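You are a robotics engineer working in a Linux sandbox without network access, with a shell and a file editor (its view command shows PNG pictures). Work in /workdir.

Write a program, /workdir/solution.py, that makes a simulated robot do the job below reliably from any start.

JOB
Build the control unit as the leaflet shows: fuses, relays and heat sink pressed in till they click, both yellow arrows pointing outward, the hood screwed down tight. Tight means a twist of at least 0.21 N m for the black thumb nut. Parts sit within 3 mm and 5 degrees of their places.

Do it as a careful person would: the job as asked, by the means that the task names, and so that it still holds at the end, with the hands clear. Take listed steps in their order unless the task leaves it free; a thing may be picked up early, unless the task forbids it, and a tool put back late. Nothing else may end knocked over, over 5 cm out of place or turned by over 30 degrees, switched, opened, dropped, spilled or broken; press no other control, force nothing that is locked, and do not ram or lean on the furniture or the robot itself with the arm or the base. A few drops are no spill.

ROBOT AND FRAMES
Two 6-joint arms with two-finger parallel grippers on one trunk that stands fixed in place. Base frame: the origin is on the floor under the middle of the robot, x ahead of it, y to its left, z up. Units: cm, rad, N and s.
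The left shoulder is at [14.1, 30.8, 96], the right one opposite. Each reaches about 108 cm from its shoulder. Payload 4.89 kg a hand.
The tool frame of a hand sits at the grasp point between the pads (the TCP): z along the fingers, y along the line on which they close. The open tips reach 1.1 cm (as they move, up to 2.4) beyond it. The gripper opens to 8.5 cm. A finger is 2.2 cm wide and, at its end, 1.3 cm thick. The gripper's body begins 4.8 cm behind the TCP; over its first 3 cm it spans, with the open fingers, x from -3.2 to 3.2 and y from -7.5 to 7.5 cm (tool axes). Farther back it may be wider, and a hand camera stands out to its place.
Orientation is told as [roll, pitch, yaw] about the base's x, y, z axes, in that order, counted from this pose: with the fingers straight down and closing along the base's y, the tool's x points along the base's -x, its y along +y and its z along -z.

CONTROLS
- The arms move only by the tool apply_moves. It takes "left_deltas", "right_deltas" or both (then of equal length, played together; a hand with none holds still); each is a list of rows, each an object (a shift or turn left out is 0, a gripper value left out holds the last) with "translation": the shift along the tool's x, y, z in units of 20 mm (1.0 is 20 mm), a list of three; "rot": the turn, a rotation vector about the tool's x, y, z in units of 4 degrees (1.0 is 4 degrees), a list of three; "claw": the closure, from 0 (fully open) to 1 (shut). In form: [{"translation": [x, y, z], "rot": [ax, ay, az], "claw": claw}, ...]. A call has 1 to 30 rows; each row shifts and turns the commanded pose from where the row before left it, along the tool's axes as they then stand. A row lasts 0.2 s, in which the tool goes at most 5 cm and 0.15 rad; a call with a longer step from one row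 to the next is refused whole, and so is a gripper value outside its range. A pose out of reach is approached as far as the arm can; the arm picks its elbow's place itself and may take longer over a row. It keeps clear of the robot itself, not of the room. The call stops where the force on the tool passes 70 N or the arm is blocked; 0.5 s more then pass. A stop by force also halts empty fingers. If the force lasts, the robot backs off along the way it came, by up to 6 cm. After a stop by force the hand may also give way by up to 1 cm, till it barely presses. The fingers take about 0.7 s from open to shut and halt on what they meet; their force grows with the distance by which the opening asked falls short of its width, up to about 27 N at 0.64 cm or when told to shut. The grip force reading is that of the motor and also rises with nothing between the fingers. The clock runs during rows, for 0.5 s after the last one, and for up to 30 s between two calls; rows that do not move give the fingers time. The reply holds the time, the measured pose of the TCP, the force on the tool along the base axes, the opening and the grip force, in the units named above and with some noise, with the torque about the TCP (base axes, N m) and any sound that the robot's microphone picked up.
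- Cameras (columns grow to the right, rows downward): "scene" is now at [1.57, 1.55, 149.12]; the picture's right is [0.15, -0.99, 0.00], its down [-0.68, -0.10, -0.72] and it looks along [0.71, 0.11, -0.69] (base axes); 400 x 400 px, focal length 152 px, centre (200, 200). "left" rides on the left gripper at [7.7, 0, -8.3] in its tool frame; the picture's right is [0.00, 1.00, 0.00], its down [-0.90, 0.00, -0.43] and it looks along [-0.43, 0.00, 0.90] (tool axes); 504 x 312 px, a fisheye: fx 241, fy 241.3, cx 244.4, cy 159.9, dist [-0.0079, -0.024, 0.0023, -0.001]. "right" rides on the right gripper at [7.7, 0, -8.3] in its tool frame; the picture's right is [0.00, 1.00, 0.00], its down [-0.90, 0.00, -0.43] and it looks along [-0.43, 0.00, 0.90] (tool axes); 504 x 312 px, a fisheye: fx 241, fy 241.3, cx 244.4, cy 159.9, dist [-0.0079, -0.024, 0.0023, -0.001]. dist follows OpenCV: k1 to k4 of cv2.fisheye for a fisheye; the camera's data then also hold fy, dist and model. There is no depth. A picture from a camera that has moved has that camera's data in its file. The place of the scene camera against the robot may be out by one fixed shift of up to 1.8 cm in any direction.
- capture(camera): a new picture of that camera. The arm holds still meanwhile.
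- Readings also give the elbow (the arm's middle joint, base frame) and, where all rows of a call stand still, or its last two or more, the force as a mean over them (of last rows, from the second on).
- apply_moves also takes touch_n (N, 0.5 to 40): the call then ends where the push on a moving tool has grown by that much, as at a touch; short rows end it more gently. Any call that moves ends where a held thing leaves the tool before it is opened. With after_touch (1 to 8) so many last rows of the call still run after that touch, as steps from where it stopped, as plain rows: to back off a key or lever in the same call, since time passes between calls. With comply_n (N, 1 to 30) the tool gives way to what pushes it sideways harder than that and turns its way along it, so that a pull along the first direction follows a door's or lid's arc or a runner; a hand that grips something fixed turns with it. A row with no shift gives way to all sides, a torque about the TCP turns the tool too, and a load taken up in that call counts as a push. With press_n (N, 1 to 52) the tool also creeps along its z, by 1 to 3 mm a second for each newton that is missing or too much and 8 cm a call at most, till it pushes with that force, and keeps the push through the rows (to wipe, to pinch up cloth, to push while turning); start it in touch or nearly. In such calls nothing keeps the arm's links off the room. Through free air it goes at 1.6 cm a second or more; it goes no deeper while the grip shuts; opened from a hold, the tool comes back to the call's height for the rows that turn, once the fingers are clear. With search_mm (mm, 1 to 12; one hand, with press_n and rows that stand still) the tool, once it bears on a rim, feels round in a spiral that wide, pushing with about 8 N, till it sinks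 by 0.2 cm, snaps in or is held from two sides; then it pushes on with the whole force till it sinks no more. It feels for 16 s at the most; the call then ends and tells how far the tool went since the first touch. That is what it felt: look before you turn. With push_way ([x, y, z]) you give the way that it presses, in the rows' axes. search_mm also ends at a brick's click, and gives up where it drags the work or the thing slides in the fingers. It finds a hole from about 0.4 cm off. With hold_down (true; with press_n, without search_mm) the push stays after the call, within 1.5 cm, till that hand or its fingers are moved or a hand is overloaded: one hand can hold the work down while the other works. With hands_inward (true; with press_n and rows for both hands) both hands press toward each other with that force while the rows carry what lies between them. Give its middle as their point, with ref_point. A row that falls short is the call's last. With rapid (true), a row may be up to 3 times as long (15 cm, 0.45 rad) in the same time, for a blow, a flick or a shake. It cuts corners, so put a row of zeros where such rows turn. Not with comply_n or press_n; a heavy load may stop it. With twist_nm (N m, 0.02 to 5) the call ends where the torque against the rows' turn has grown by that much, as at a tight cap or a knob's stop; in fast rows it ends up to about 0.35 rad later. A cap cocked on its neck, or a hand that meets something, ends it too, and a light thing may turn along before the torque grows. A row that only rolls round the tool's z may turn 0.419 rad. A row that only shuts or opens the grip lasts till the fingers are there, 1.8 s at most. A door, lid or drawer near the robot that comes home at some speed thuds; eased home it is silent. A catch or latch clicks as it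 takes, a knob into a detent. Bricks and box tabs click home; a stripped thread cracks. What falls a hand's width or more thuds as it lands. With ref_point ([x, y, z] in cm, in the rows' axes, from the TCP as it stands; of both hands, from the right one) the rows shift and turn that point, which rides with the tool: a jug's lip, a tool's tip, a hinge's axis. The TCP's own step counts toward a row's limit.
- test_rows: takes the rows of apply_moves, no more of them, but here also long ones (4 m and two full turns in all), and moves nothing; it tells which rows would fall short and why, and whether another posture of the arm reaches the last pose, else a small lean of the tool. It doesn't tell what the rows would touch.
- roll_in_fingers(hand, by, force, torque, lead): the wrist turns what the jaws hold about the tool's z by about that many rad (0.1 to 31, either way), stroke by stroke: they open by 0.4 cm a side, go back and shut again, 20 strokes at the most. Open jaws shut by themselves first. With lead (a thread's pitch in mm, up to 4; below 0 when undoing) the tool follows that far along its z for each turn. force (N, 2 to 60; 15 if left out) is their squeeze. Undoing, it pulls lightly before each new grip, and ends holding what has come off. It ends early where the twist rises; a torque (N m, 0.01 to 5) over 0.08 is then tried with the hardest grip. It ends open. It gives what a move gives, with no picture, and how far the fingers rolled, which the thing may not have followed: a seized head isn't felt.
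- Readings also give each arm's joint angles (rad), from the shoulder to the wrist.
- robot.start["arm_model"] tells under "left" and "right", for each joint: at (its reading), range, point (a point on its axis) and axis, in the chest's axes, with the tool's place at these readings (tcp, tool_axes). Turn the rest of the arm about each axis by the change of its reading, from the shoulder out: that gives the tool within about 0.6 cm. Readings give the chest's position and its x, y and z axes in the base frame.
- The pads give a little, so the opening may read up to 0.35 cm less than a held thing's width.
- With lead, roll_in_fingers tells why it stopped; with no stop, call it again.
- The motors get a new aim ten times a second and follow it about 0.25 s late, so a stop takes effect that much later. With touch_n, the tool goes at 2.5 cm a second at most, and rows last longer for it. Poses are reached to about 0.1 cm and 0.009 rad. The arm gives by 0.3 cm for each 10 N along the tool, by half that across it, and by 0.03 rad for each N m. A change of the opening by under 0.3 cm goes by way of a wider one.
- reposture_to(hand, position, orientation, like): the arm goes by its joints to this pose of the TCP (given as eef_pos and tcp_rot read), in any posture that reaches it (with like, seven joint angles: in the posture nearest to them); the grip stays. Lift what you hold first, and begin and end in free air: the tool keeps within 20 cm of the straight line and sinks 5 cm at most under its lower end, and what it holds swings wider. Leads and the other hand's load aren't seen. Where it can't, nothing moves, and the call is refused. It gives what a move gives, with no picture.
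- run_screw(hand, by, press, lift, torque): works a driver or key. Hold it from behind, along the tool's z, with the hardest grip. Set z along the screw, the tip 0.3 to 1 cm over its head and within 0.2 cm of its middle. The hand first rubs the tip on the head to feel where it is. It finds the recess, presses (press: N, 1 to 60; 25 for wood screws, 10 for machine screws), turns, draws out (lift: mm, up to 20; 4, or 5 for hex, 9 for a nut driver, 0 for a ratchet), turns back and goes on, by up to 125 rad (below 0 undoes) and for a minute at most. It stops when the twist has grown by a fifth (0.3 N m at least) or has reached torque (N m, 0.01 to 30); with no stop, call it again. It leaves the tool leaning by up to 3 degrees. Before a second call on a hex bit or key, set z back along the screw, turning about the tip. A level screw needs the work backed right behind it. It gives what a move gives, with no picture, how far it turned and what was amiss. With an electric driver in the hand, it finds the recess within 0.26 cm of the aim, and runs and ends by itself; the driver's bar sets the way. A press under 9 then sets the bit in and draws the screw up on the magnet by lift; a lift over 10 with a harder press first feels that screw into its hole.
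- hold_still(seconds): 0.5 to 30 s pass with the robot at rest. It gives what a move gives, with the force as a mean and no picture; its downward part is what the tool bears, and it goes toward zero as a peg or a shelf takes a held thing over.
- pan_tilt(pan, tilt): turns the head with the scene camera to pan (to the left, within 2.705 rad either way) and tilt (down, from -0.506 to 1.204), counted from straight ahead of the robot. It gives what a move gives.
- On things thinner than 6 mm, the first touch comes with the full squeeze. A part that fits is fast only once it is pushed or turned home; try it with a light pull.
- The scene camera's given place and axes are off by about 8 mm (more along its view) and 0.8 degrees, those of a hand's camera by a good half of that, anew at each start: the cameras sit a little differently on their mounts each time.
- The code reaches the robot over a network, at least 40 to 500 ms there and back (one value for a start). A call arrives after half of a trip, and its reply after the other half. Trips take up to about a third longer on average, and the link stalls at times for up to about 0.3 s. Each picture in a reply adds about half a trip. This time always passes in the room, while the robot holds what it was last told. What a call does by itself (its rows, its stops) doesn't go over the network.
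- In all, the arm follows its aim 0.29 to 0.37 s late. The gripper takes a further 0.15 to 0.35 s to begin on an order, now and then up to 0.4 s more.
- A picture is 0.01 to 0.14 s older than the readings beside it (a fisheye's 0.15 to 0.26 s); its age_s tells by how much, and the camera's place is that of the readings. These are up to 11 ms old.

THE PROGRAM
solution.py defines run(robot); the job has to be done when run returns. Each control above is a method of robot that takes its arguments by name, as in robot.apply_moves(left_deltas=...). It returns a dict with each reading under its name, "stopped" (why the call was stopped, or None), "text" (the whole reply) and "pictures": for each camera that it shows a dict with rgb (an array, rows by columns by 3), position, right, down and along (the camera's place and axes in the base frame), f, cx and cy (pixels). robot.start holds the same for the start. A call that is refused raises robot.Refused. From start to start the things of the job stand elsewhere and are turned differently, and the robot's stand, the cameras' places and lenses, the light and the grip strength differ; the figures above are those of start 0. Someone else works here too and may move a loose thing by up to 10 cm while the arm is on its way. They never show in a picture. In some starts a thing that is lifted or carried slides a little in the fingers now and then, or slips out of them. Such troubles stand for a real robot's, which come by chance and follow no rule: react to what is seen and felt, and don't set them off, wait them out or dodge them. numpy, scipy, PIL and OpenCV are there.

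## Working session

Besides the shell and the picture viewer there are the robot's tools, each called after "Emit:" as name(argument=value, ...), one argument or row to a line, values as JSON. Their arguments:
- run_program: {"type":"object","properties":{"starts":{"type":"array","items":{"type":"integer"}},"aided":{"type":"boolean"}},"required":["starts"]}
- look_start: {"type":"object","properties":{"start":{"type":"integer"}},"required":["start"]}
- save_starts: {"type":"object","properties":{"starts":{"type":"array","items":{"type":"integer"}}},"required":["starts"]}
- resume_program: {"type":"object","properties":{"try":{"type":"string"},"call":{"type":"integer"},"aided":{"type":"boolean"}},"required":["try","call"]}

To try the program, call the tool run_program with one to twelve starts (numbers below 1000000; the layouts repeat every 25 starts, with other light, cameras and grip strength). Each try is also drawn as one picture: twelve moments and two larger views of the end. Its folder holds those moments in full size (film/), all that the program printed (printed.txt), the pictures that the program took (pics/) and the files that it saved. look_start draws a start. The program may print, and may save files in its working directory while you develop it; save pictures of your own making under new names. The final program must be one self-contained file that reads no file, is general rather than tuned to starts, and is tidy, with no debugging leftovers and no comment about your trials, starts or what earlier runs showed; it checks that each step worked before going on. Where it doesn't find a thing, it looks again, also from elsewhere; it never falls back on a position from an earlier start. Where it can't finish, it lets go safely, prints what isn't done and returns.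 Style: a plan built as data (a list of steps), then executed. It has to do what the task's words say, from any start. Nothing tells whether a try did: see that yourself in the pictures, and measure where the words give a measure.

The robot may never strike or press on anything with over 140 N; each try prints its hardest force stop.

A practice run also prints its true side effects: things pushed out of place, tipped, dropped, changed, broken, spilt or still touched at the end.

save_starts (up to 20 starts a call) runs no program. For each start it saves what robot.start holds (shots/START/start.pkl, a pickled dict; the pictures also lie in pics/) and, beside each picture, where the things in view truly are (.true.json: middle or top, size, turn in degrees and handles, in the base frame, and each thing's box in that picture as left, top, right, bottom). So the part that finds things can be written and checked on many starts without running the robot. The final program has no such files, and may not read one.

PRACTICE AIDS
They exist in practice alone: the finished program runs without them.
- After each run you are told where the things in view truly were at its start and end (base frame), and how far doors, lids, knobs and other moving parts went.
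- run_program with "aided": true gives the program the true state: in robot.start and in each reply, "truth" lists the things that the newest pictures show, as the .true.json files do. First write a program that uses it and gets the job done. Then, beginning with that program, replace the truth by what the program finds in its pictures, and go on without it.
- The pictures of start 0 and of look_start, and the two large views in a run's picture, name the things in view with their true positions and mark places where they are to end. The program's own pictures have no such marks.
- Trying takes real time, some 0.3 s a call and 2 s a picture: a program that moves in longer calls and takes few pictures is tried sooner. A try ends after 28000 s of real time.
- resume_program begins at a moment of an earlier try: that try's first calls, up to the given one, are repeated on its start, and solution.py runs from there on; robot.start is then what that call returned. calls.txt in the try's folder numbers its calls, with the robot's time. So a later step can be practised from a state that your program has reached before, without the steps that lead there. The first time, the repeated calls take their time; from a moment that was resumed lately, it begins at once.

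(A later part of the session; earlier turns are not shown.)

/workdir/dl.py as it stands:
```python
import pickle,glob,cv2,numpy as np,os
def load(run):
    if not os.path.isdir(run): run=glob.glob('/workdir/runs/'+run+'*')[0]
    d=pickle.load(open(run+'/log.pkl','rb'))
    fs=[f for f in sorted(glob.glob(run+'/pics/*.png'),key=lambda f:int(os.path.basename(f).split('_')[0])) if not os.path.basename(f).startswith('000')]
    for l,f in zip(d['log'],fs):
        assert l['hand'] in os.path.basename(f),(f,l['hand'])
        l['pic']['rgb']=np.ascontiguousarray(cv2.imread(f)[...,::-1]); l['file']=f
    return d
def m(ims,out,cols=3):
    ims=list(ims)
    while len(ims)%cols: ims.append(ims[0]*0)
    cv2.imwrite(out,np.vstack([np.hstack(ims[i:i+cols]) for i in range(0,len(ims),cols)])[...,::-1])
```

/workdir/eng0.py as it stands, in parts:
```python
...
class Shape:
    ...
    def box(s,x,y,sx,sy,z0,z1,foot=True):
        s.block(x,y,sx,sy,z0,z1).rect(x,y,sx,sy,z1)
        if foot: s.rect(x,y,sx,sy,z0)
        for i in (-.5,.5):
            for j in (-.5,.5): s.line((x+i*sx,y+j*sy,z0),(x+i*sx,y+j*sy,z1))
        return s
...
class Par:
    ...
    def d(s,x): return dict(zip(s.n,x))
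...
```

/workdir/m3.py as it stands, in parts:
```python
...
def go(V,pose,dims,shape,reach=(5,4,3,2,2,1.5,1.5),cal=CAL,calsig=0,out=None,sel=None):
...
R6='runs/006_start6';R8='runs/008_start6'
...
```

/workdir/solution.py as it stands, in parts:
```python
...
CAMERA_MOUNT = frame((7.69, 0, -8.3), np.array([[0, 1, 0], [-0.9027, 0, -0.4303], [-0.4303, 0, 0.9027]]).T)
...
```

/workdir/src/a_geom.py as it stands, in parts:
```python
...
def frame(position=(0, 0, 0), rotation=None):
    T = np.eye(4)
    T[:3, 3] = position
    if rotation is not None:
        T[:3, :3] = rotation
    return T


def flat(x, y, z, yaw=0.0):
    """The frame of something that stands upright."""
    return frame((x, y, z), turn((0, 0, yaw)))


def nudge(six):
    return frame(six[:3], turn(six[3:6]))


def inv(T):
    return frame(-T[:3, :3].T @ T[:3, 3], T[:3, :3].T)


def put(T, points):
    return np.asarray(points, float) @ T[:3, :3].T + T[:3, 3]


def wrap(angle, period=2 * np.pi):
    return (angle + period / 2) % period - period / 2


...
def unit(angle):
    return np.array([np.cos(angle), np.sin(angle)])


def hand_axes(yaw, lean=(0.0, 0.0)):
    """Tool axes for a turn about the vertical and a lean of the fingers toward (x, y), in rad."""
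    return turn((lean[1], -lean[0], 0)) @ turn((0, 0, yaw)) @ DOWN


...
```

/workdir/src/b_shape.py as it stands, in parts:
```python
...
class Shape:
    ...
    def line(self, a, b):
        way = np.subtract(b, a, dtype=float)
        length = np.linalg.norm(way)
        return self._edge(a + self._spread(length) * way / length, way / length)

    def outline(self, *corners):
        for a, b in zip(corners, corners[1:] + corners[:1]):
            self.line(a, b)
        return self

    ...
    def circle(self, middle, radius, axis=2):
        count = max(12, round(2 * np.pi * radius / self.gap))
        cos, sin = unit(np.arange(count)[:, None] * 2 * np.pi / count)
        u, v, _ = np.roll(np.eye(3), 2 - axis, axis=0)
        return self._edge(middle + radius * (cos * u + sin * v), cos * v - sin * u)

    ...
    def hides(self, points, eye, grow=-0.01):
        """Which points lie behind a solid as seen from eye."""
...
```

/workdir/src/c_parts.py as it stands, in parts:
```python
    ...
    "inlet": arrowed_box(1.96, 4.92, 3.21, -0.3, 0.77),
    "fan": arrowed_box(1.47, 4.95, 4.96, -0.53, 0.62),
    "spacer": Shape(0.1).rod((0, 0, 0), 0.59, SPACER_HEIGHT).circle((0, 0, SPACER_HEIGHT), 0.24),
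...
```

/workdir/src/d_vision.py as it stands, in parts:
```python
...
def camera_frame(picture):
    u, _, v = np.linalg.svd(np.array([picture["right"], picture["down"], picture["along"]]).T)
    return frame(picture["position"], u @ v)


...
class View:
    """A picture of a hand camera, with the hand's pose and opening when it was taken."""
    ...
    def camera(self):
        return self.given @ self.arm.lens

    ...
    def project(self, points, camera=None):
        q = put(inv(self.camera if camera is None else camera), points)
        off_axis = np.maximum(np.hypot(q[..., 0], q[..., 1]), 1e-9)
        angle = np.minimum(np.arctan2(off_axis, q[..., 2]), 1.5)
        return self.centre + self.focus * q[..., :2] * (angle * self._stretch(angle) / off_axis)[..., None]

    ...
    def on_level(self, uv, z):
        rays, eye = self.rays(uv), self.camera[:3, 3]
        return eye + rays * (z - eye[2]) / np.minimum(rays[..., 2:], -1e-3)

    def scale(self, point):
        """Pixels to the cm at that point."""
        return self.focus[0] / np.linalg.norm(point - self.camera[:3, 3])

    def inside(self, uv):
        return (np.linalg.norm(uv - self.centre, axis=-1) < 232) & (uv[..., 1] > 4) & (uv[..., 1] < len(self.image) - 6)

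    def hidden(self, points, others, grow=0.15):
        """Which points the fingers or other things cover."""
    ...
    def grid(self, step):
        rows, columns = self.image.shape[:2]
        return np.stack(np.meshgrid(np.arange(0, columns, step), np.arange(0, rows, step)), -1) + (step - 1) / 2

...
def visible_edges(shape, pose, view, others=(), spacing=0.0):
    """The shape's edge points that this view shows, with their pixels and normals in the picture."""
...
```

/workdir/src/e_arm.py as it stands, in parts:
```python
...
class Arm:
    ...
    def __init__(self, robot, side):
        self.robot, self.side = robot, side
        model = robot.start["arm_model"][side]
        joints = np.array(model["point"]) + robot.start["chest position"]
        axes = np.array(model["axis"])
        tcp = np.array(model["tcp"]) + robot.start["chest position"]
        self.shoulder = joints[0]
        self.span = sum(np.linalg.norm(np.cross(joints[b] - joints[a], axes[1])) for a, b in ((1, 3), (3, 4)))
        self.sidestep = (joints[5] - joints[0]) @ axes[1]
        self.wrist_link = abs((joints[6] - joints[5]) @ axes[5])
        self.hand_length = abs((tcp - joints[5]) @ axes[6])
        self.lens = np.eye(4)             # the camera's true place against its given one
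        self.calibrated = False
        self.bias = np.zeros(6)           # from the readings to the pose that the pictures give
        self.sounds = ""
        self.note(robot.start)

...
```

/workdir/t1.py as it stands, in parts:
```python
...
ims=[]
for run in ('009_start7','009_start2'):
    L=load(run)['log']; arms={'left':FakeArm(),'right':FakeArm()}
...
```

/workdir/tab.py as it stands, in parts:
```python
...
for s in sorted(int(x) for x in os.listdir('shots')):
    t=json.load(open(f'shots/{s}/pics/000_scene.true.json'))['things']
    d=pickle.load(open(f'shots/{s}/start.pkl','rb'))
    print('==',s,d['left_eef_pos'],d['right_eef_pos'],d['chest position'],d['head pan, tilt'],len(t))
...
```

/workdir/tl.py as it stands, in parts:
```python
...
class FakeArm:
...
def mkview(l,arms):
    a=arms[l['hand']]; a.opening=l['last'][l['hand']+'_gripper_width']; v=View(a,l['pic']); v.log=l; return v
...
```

View /tmp/a.png

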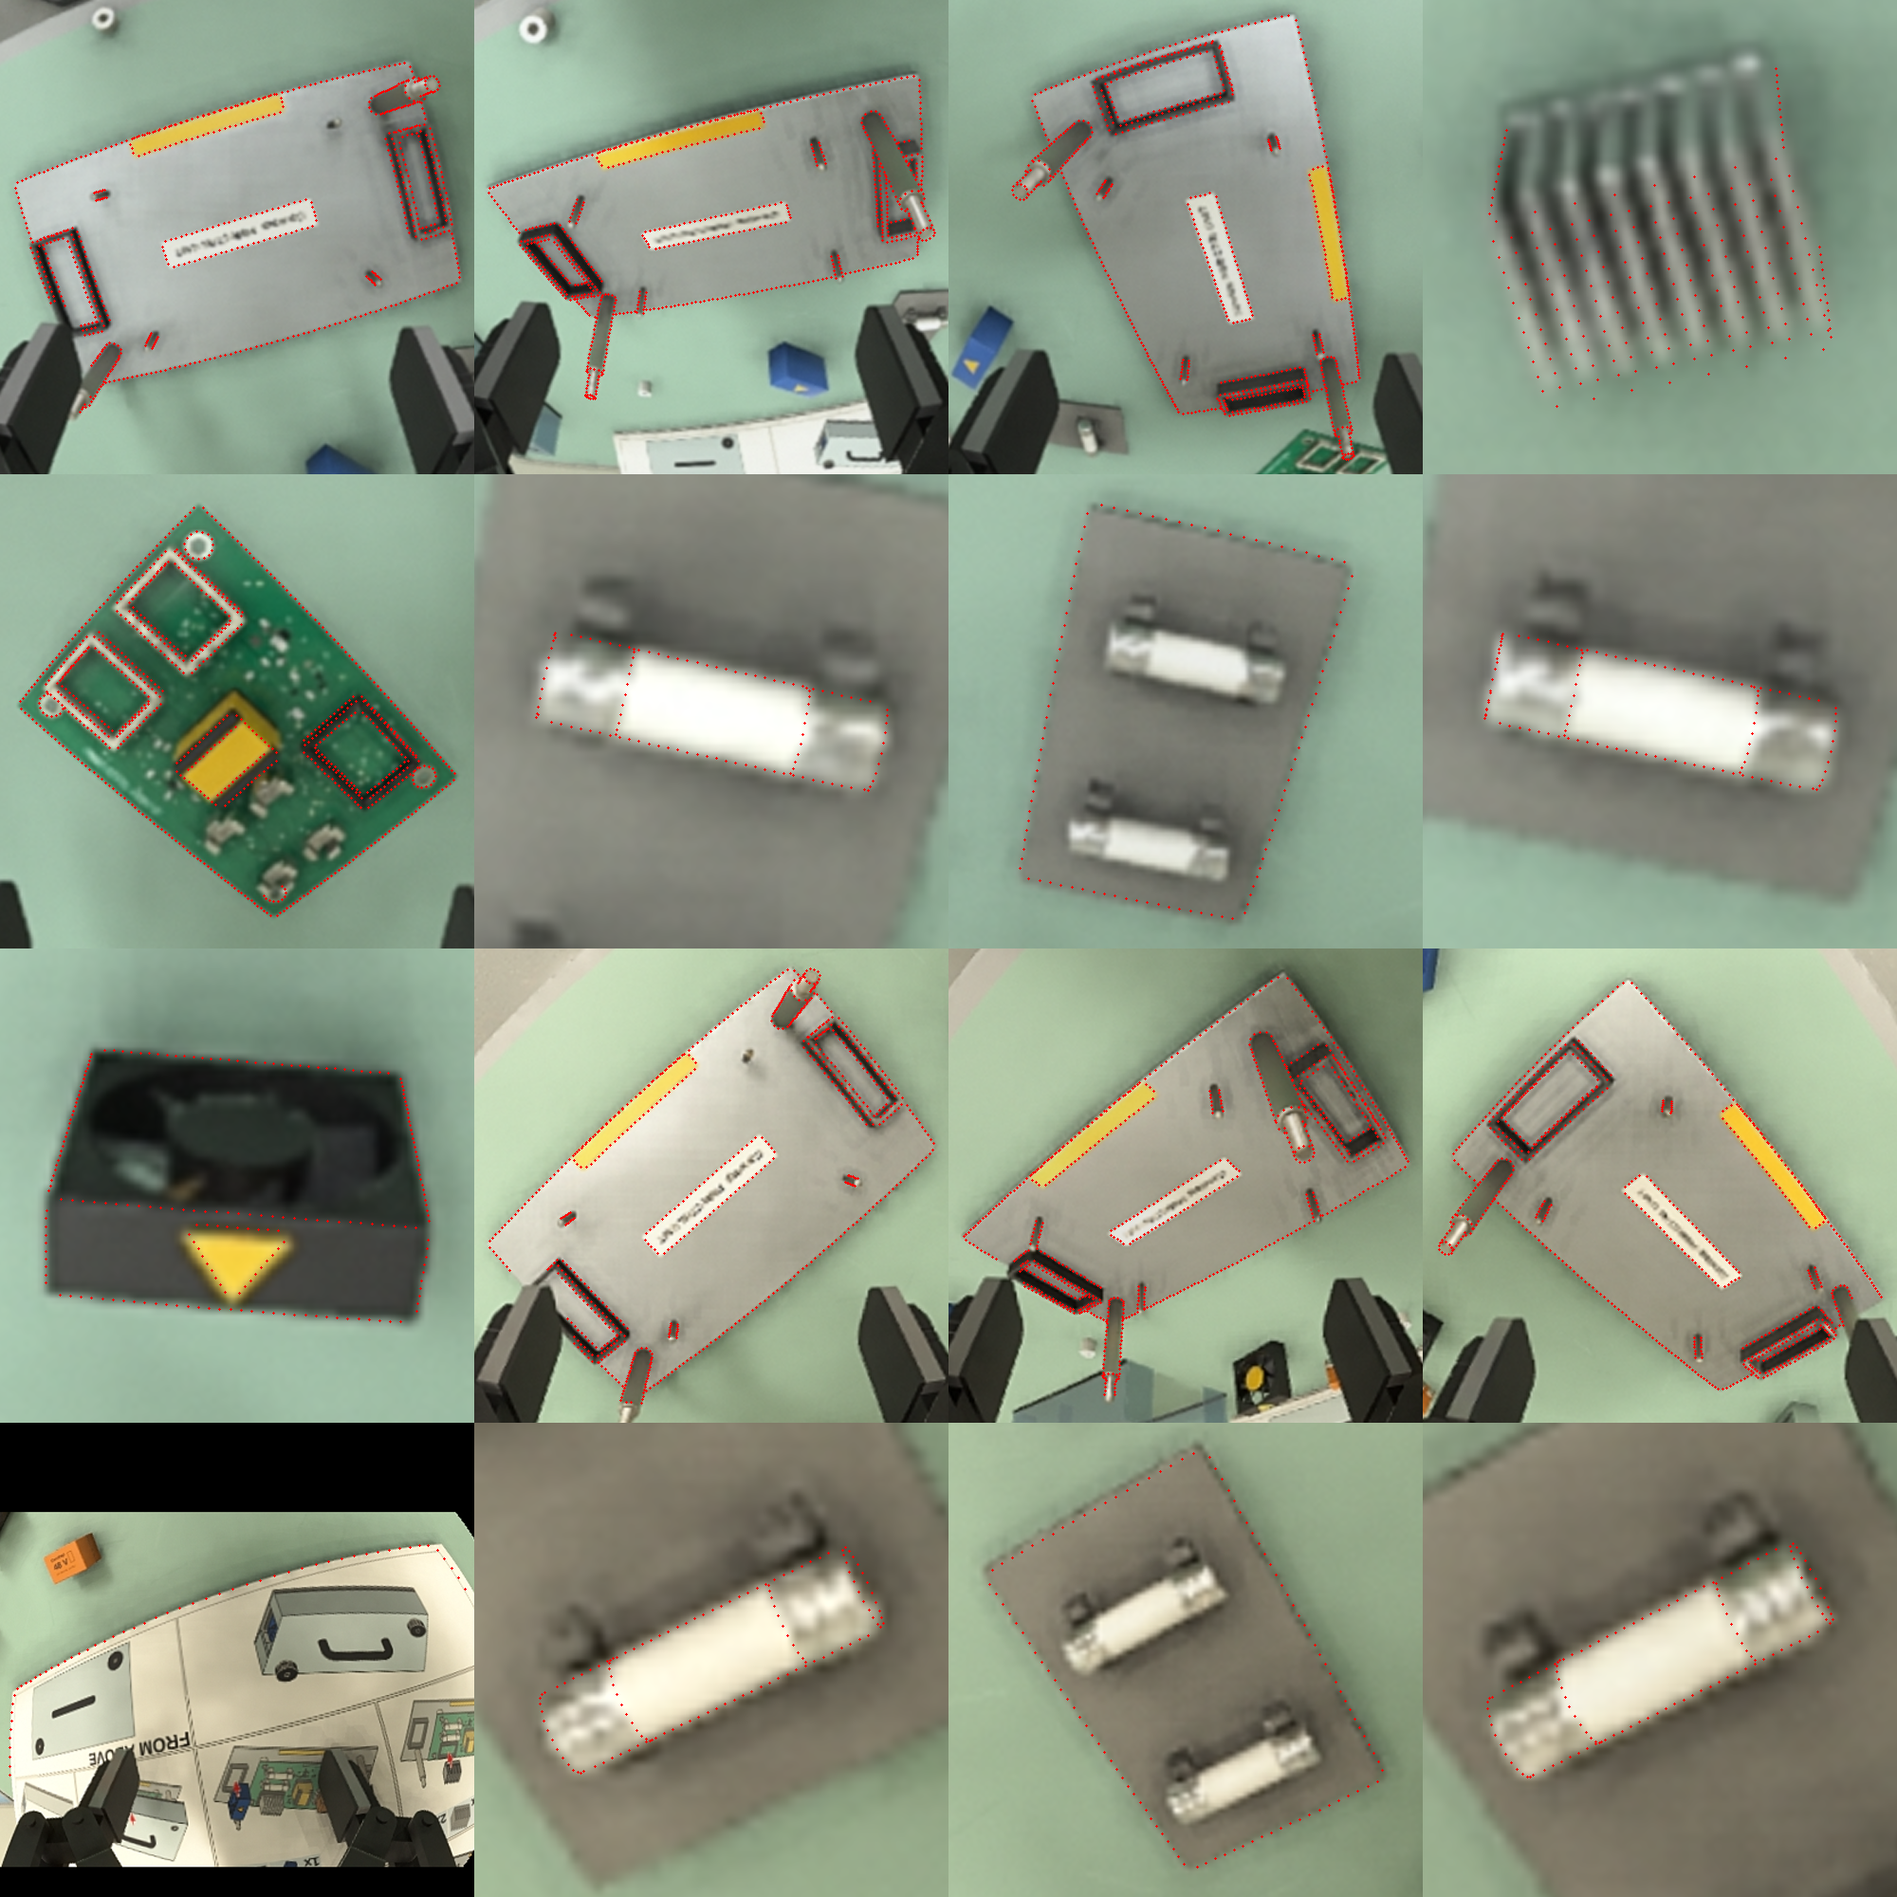

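```bash
cd /workdir && cat > /tmp/g.py <<'E'
import sys; sys.path.insert(0,'/workdir')
from m3 import *
go(load(R6,'fan'),(86,12.5,56),dict(l=1.5,w=5,h=5,a=-.4,b=.7,c=.7),lambda s,d:s.box(0,0,d['l'],d['w'],0,d['h']).outline([(d['a'],-d['c']),(d['b'],0),(d['a'],d['c'])],d['h']),out='/tmp/b.png')
E
python3 /tmp/g.py
cat > t2.py <<'E'
from tl import *
L=load('009_start7')['log']; arm=FakeArm(); sh=SHAPES['chassis']
def mk(T):
    p=dict(L[0]['pic']); C=T@CAMERA_MOUNT; p.update(position=C[:3,3],right=C[:3,0],down=C[:3,1],along=C[:3,2]); return View(arm,p)
pose=flat(0,0,0,-np.pi/2)
def cov(Ts):
    H=np.diag(np.array([.6]*3+[.012]*3+[1,1,1,.03])**-2.); ns=[]
    for T in Ts:
        v=mk(T); pts,uv,n=visible_edges(sh,pose,v); ns.append(len(pts))
        f=lambda x:((v.project(put(pose@nudge(np.r_[x[6:9],0,0,x[9]]),pts),v.camera@nudge(x[:6]))-uv)*n).sum(1)
        J=np.stack([f(1e-4*e) for e in np.eye(10)],1)/1e-4; H+=J.T@J/2.**2
    sd=np.sqrt(np.diag(np.linalg.inv(H))); print(sd*np.array([10]*3+[1e3]*3+[10]*3+[1e3]),ns)
def aim(P,dist,yaw,lean):
    R=hand_axes(yaw,lean); M=frame((0,0,0),R)@CAMERA_MOUNT
    return frame(np.asarray(P)-M[:3,2]*dist-M[:3,3],R)
cov([aim((0,0,0),d,yaw,lean*unit(yaw)) for yaw,lean,d in [(0,-.3,24),(0,.3,24),(1.6,0.1,25),(2.7,0.1,25),(-1.6,0.1,25),(-1.0,-.3,24)]])
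def S(specs): cov([frame((x,y,z),hand_axes(yaw,(lx,ly))) for x,y,z,yaw,lx,ly in specs])
S([(0,9,13,0,0,0),(0,-9,13,0,0,0),(-6,0,13,0,.5,0),(0,6,13,1.57,0,0),(0,-6,13,-1.57,0,0),(0,0,13,2.6,0,0)])
S([(0,12,13,0,0,0),(0,-12,13,0,0,0),(-6,0,13,0,.5,0),(-8,6,13,1.57,0,0),(-8,-6,13,-1.57,0,0),(-3,0,13,2.6,0,0)])
S([(0,12,13,0,0,-.5),(0,-12,13,0,0,.5),(-6,0,13,0,.5,0),(-8,6,13,1.57,0,0),(-8,-6,13,-1.57,0,0),(-3,0,13,2.6,0,0)])
S([(0,12,13,0,0,.3),(0,-12,13,0,0,-.3),(-6,0,13,0,.5,0),(-8,6,13,1.57,0,0),(-8,-6,13,-1.57,0,0),(-3,0,13,2.6,0,0)])
S([(0,12,13,0,0,-.5),(0,-12,13,0,0,.5),(-6,0,13,0,.5,0),(-8,6,13,1.57,0,0),(-8,-6,13,-1.57,0,0),(-3,0,13,2.6,0,0),(0,0,38,0,0,0)])
S([(0,12,13,0,0,-.5),(0,-12,13,0,0,.5),(-6,0,13,0,.5,0),(-8,6,13,1.57,0,0),(-8,-6,13,-1.57,0,0),(-3,0,13,2.6,0,0),(0,0,38,0,0,0),(0,22,38,0,0,0),(0,-22,38,0,0,0)])
S([(-3,10,13,0,0,-.5),(-3,-10,13,0,0,.5),(-6,0,13,0,.5,0),(3,0,13,0,-.3,0),(-8,6,13,1.57,0,0),(-8,-6,13,-1.57,0,0),(-3,0,13,2.6,0,0),(-3,0,13,-2.6,0,0)])
S([(-3,10,13,0,0,-.5),(-3,-10,13,0,0,.5),(-6,0,13,0,.5,0),(3,0,13,0,-.3,0),(-8,6,13,1.57,0,0),(-8,-6,13,-1.57,0,0),(-3,0,13,2.6,0,0),(-3,0,13,-2.6,0,0),(0,0,38,0,0,0),(0,22,38,0,0,0),(0,-22,38,0,0,0)])
E
python3 t2.py
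```

```text
cx=-0.284  cy=-0.026  cz=-0.610  ra=-0.010  rb=0.003  rc=0.006  x=86.011  y=12.536  yaw=0.974  l=1.458  w=4.944  h=4.957  a=-0.415  b=0.635  c=0.732
[0.613 0.321 0.225 1.205 2.488 4.074 0.049 0.046 0.214 4.626] [708, 710, 805, 780, 810, 709]
[0.203 0.356 0.236 1.497 0.887 0.653 0.054 0.045 0.25  0.89 ] [802, 823, 743, 516, 530, 809]
[0.192 0.36  0.233 1.526 0.816 0.509 0.06  0.048 0.251 0.794] [830, 816, 743, 532, 546, 749]
[0.226 0.29  0.153 1.195 1.009 0.927 0.069 0.047 0.135 1.127] [834, 830, 743, 532, 546, 749]
[0.218 0.312 0.173 1.493 0.943 0.454 0.058 0.054 0.212 0.745] [609, 599, 743, 532, 546, 749]
[0.166 0.19  0.153 0.705 0.762 0.913 0.068 0.047 0.135 1.099] [834, 830, 743, 532, 546, 749, 809]
[0.12  0.151 0.15  0.493 0.459 0.488 0.058 0.047 0.135 0.729] [834, 830, 743, 532, 546, 749, 809, 841, 839]
[0.22  0.243 0.131 1.031 0.972 0.952 0.059 0.038 0.12  1.111] [835, 831, 743, 734, 532, 546, 749, 783]
[0.116 0.128 0.13  0.46  0.459 0.488 0.048 0.038 0.119 0.682] [835, 831, 743, 734, 532, 546, 749, 783, 809, 841, 839]
```

View /tmp/b.png

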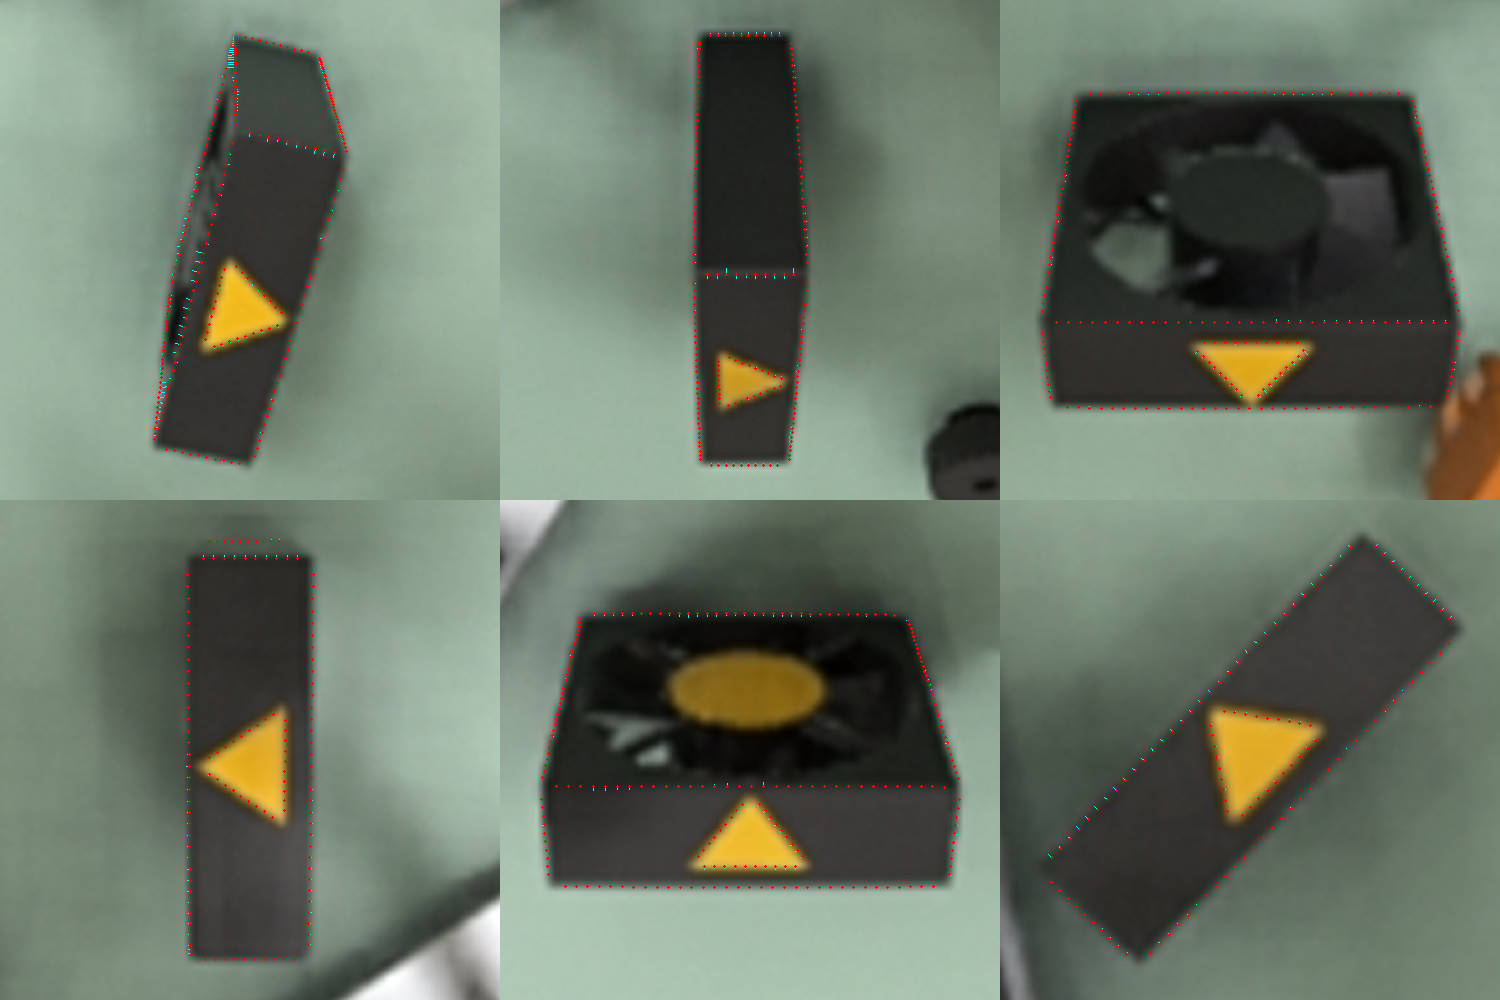

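```bash
cd /workdir && sed -i 's/arrowed_box(1.47, 4.95, 4.96, -0.53, 0.62)/arrowed_box(1.47, 4.95, 4.96, -0.42, 0.64)/' src/c_parts.py && cat > t3.py <<'E'
from tl import *
def tints(image,valid):
    logs=np.log(image+8)
    chroma=logs[...,1:2]-logs[...,[0,2]]
    green=chroma@[1,.7]
    likely=valid&(green>.17)&(green<.55)&(chroma[...,1]>-0.02)&(image[...,1]>60)
    ref=np.median(chroma[likely],0)
    for _ in range(3):
        mat=valid&(np.linalg.norm(chroma-ref,axis=2)<.07)&(image[...,1]>50); ref=np.median(chroma[mat],0)
    w=mat.astype(np.float32); bright=logs.mean(2)
    light=(cv2.GaussianBlur(bright*w,(0,0),10)+1e-3*np.median(bright[mat]))/(cv2.GaussianBlur(w,(0,0),10)+1e-3)
    return chroma-ref,bright-light,mat,ref
import collections
D=collections.defaultdict(list); refs=[]
def use(v,truth):
    valid=v.inside(v.grid(1))
    ch,lv,mat,ref=tints(v.image,valid); refs.append([*ref,mat.mean()])
    if mat.mean()<.08: return
    T=[t for t in map(truthing,truth) if t]
    g=v.grid(1).reshape(-1,2)
    for t in T:
        c=v.project(t.place)
        if not v.inside(c) or v.scale(t.place)<4: continue
        r=np.linalg.norm(t.shape.points,axis=1).max()*v.scale(t.place)+3
        gg=g[np.linalg.norm(g-c,axis=1)<r]; gg=gg[v.inside(gg)]
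        if t.kind in('chassis','hood','board','leaflet'): gg=gg[::7]
        P=v.on_level(gg,74); b=inv(t.pose)
        k=t.shape.hides(put(b,P),put(b,v.camera[:3,3]),-.15 if t.kind not in('board','rest') else 0)&~v.hidden(P,[o for o in T if o is not t and t.kind!='fuse'],.4)
        if k.sum()<6: continue
        ij=gg[k].astype(int); D[t.kind].append(np.c_[ch[ij[:,1],ij[:,0]],lv[ij[:,1],ij[:,0]]])
    D['mat'].append(np.c_[ch[mat],lv[mat]][::200])
for run in ('009_start7','009_start2'):
    arms={'left':FakeArm([.35,-.38,.67,0,.008,-.008] if '7' in run[4:] else None),'right':FakeArm([-.16,-.32,-.16,0,0,0] if '2' in run[4:] else None)}
    for l in load(run)['log']: use(mkview(l,arms),l['truth'])
for s in range(25):
    d=pickle.load(open(f'shots/{s}/start.pkl','rb'))
    for h in ('left','right'):
        use(View(FakeArm(),d['pictures'][h]),json.load(open(f'shots/{s}/pics/000_{h}.true.json'))['things'])
refs=np.array(refs); print(np.percentile(refs[refs[:,2]>.08],[0,10,50,90,100],axis=0))
import matplotlib; matplotlib.use('Agg'); import matplotlib.pyplot as plt
fig,ax=plt.subplots(2,2,figsize=(17,13))
for k,v in D.items():
    M=np.array([np.median(x,0) for x in v]); A=np.vstack(v); A=A[np.random.permutation(len(A))[:600]]
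    c=plt.get_cmap('tab20')(list(D).index(k)*3%20)
    ax[0,0].plot(M[:,0],M[:,1],'.',label=k,color=c); ax[0,1].plot(M[:,0],M[:,2],'.',color=c); ax[1,0].plot(A[:,0],A[:,1],'.',ms=3,color=c); ax[1,1].plot(A[:,0],A[:,2],'.',ms=3,color=c)
    print(k,len(v),np.percentile(M,[5,50,95],axis=0).T.round(2).tolist())
for a in ax.ravel(): a.grid()
ax[0,0].legend(); plt.tight_layout(); plt.savefig('/tmp/a.png',dpi=90)
E
python3 t3.py
```

```text
[[0.054 0.042 0.099]
 [0.099 0.101 0.164]
 [0.137 0.135 0.32 ]
 [0.17  0.191 0.547]
 [0.259 0.198 0.643]]Traceback (most recent call last):
  File "/workdir/t3.py", line 40, in <module>
    import matplotlib; matplotlib.use('Agg'); import matplotlib.pyplot as plt
    ^^^^^^^^^^^^^^^^^
ModuleNotFoundError: No module named 'matplotlib'
```

```bash
cd /workdir && python3 - <<'E'
s=open('t3.py').read()
s=s[:s.index('import matplotlib')]+'''
im=np.full((1300,1600,3),255,np.uint8)
cols=[(255,0,0),(0,160,0),(0,0,255),(255,140,0),(0,200,200),(200,0,200),(0,0,0),(130,130,130),(120,70,0),(150,200,0),(255,120,160),(0,80,120),(120,0,255)]
def px(u,v,i,j): return int(j*800+400+u*330),int(i*650+(325-v*300 if j==0 else 150-v*240))
for i in (0,1):
  for j in (0,1):
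    for t in np.arange(-1,1.01,.2):
        c=(120,120,120) if abs(t)<.01 else (225,225,225)
        cv2.line(im,px(t,-1 if j==0 else -2,i,j),px(t,1 if j==0 else .6,i,j),c); cv2.line(im,px(-1,t if j==0 else t-.4,i,j),px(1,t if j==0 else t-.4,i,j),c)
for n,(k,v) in enumerate(D.items()):
    M=np.array([np.median(x,0) for x in v]); A=np.vstack(v); A=A[np.random.permutation(len(A))[:400]]
    for i,X in enumerate((M,A)):
        for x in X:
            cv2.circle(im,px(x[0],x[1],i,0),2-i,cols[n],-1); cv2.circle(im,px(x[0],x[2],i,1),2-i,cols[n],-1)
    cv2.putText(im,k,(5,20+n*20),0,.6,cols[n],2)
    print(k,len(v),np.percentile(M,[3,50,97],axis=0).T.round(2).tolist())
cv2.imwrite('/tmp/a.png',im[...,::-1])
'''
open('t3.py','w').write(s)
E
python3 t3.py
```

```text
[[0.054 0.042 0.099]
 [0.099 0.101 0.164]
 [0.137 0.135 0.32 ]
 [0.17  0.191 0.547]
 [0.259 0.198 0.643]]
board 50 [[0.03, 0.26, 0.48], [0.06, 0.17, 0.2], [-0.65, -0.53, -0.26]]
spacer 135 [[-0.16, -0.12, -0.02], [-0.09, -0.04, 0.0], [-0.31, 0.04, 0.21]]
relay 60 [[-0.68, -0.63, -0.29], [0.17, 0.65, 0.76], [-0.61, -0.41, -0.2]]
mat 119 [[-0.0, -0.0, 0.0], [-0.0, -0.0, 0.0], [0.0, 0.01, 0.02]]
fuse 76 [[-0.17, -0.16, -0.13], [-0.11, -0.08, -0.02], [-0.52, 0.23, 0.46]]
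sink 45 [[-0.13, -0.06, 0.0], [-0.1, -0.03, 0.0], [-0.33, -0.17, 0.03]]
inlet 44 [[0.12, 0.18, 0.24], [-0.53, -0.5, -0.43], [-0.85, -0.35, -0.12]]
rest 29 [[-0.17, -0.16, -0.15], [-0.07, -0.05, -0.03], [-0.28, -0.22, -0.16]]
hood 34 [[-0.01, 0.0, 0.04], [-0.11, -0.1, 0.0], [-0.27, -0.07, 0.05]]
fan 42 [[-0.16, -0.12, -0.02], [-0.06, -0.01, 0.1], [-1.24, -0.86, -0.44]]
nut 65 [[-0.16, -0.13, -0.03], [-0.08, -0.06, -0.01], [-1.14, -0.83, -0.56]]
chassis 62 [[-0.15, -0.14, -0.13], [-0.11, -0.08, -0.06], [-0.18, -0.01, 0.26]]
leaflet 8 [[-0.16, -0.14, -0.13], [-0.09, -0.07, -0.04], [0.12, 0.28, 0.47]]
```

View /tmp/a.png

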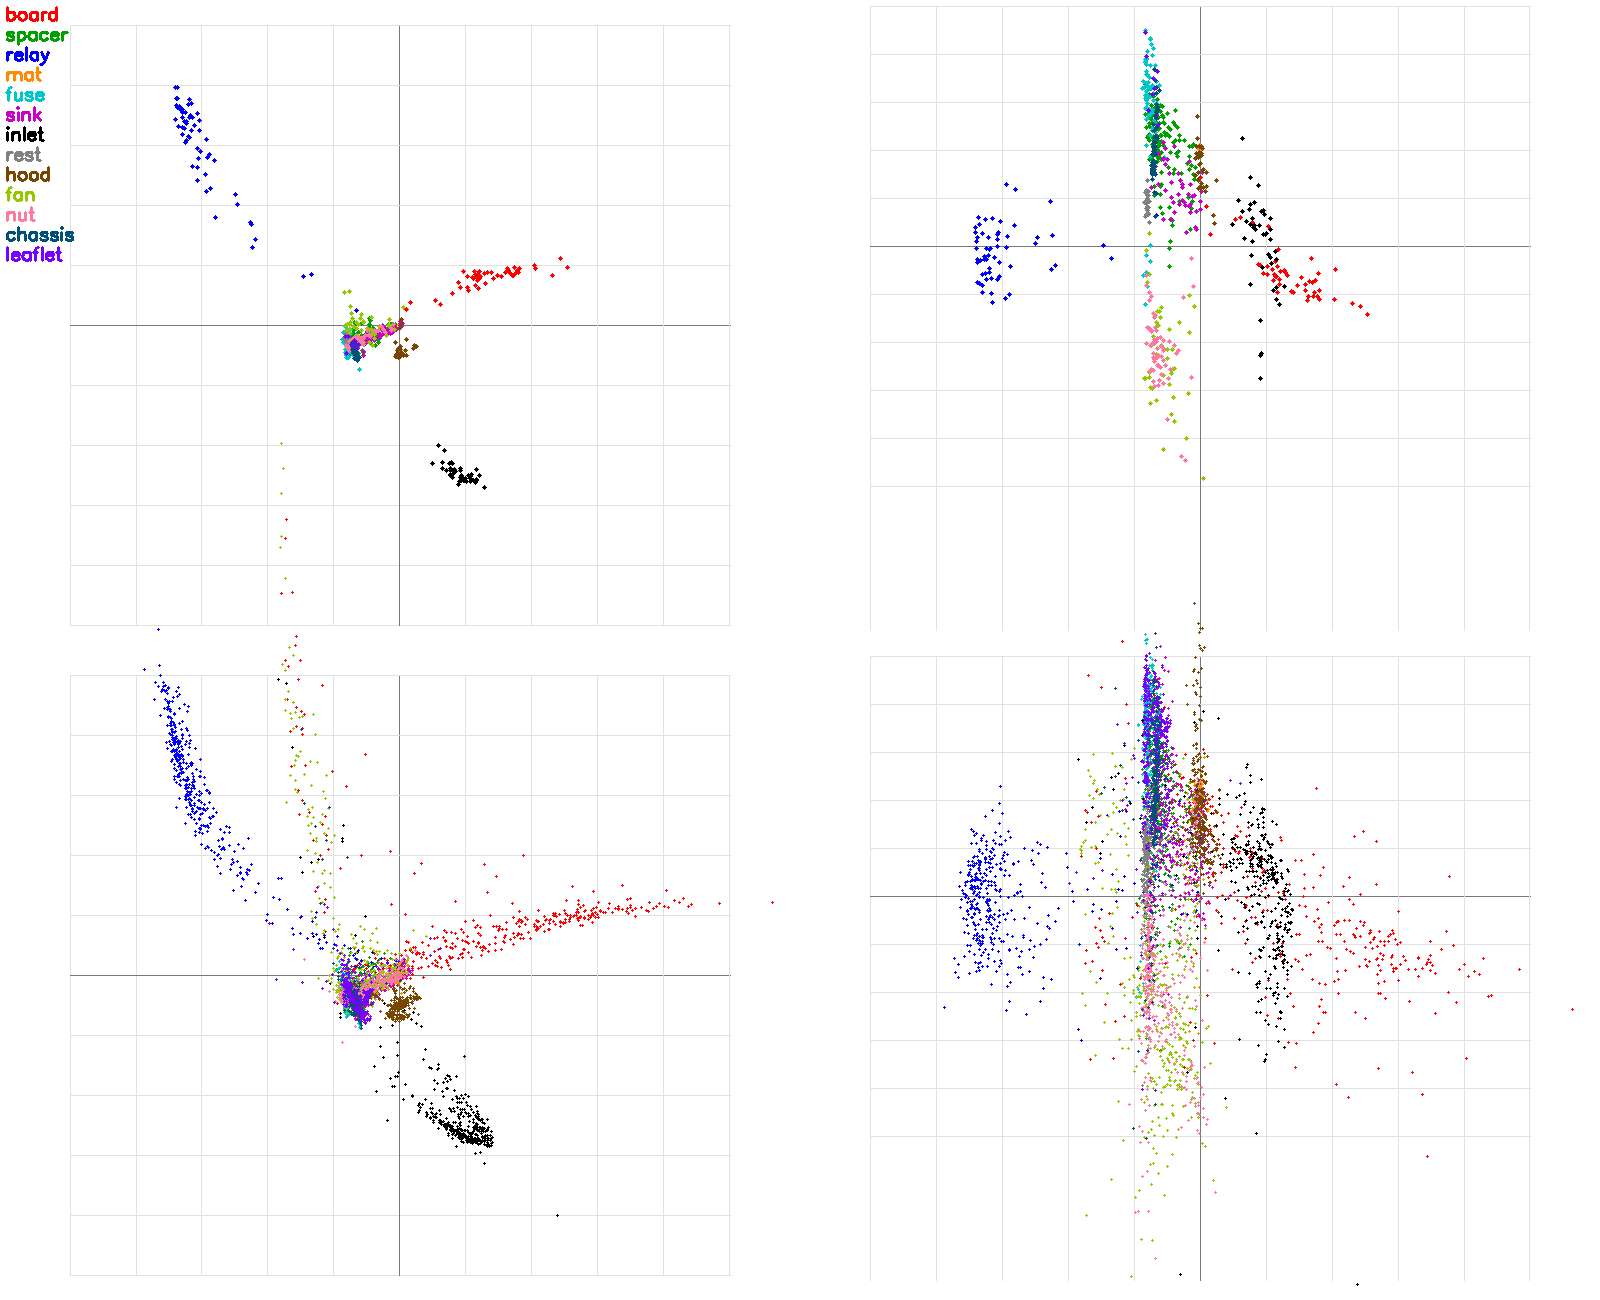

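```bash
cd /workdir && cat > t4.py <<'E'
from tl import *
ims=[]
def chroma(image):
    logs=np.log(image+8); return logs[...,1:2]-logs[...,[0,2]]
for s in range(25):
    d=pickle.load(open(f'shots/{s}/start.pkl','rb')); p=d['pictures']['scene']
    image=cv2.GaussianBlur(p['rgb'].astype(np.float32),(0,0),1.0); tint=chroma(image)
    rows,cols=np.indices(image.shape[:2]); C=camera_frame(p)
    rays=np.dstack([(cols-p['cx'])/p['f'],(rows-p['cy'])/p['f'],np.ones(rows.shape)])@C[:3,:3].T
    g=C[:2,3]+rays[...,:2]*(74-C[2,3])/np.minimum(rays[...,2:],-1e-3)
    near=(np.linalg.norm(g,axis=2)<160)&(image[...,1]>50)
    t=tint-np.median(tint[near],0)
    green=near&(t@[1,.7]>.12)&(t[...,1]>-.01)&(t[...,0]>.05)
    ref=np.median(t[green],0)
    mat=near&(np.linalg.norm(t-ref,axis=2)<.075)
    mat=cv2.morphologyEx(mat.astype(np.uint8),cv2.MORPH_OPEN,np.ones((3,3)))
    n,lab,st,_=cv2.connectedComponentsWithStats(mat)
    keep=np.isin(lab,1+np.flatnonzero(st[1:,4]>.08*st[1:,4].max()))
    (cx,cy),(a,b),ang=cv2.minAreaRect(g[keep].astype(np.float32))
    if a<b: a,b,ang=b,a,ang+90
    ang=np.radians(ang)
    if unit(ang+np.pi/2)@[cx,cy]<0: ang+=np.pi
    B=flat(cx,cy,74,ang)
    ch=[t for t in json.load(open(f'shots/{s}/pics/000_scene.true.json'))['things'] if 'chassis' in t['name']]
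    out=''
    if ch:
        Cq=flat(*ch[0]['centre'][:2],74,np.radians(ch[0]['yaw'])); q=put(inv(Cq)@B,[(-a/2,-b/2,0),(a/2,b/2,0)]); out=q[:,:2].T.ravel().round(1)
    print(s,ref.round(2),round(a),round(b),np.degrees(wrap(ang)).round(1),out)
    im=p['rgb'].copy(); im[keep]=im[keep]//2+np.array([120,0,0],np.uint8); ims.append(cv2.resize(im,(300,300)))
m(ims,'/tmp/a.png',5)
E
python3 t4.py
```

```text
0 [0.16 0.1 ] 120 67 -91.2 [-61.4  60.  -11.9  52.3]
1 [0.15 0.06] 121 68 -89.8 [-60.8  59.7 -13.3  54.9]
2 [0.16 0.06] 123 68 -44.7 [-59.3  63.4 -13.6  55.3]
3 [0.15 0.08] 120 66 -89.9 [-61.9  57.6 -13.8  52.5]
4 [0.15 0.09] 122 69 -89.7 [-63.9  57.8 -11.4  58. ]
5 [0.16 0.09] 123 70 -89.2 [-61.5  60.3 -11.   60.9]
6 [0.15 0.06] 121 68 -90.3 [-59.2  62.  -11.5  55.9]
7 [0.15 0.1 ] 118 66 -89.8 [-57.7  59.8 -13.   53.6]
8 [0.15 0.08] 122 69 -90.1 
9 [0.16 0.06] 121 68 -44.3 [-59.8  60.5 -13.3  56.2]
10 [0.15 0.06] 117 67 -45.0 [-59.3  57.3 -12.1  55. ]
11 [0.16 0.07] 125 69 -45.1 [-59.6  65.9 -14.8  53.9]
12 [0.15 0.07] 122 69 -90.4 [-63.8  59.2 -11.5  56.9]
13 [0.15 0.06] 122 68 -90.3 [-62.3  59.8 -12.   55.6]
14 [0.15 0.05] 120 67 -44.7 
15 [0.15 0.07] 122 70 -89.7 [-61.6  60.4 -11.8  58.7]
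16 [0.16 0.05] 122 68 -45.4 [-58.5  64.2 -14.   52.9]
17 [0.15 0.09] 123 69 -91.3 [-64.3  59.9 -10.3  55.9]
18 [0.16 0.05] 123 68 -44.8 [-56.7  66.3 -12.5  56.2]
19 [0.15 0.07] 119 66 -89.5 [-59.5  58.9 -15.5  51.2]
20 [0.14 0.06] 121 69 -89.5 [-60.2  60.3 -13.   56.8]
21 [0.15 0.05] 121 69 -45.3 
22 [0.15 0.07] 119 67 -89.0 [-59.3  58.4 -14.   55.3]
23 [0.16 0.08] 123 69 -90.2 [-63.2  60.1 -10.9  58. ]
24 [0.15 0.06] 125 72 -90.5 
```

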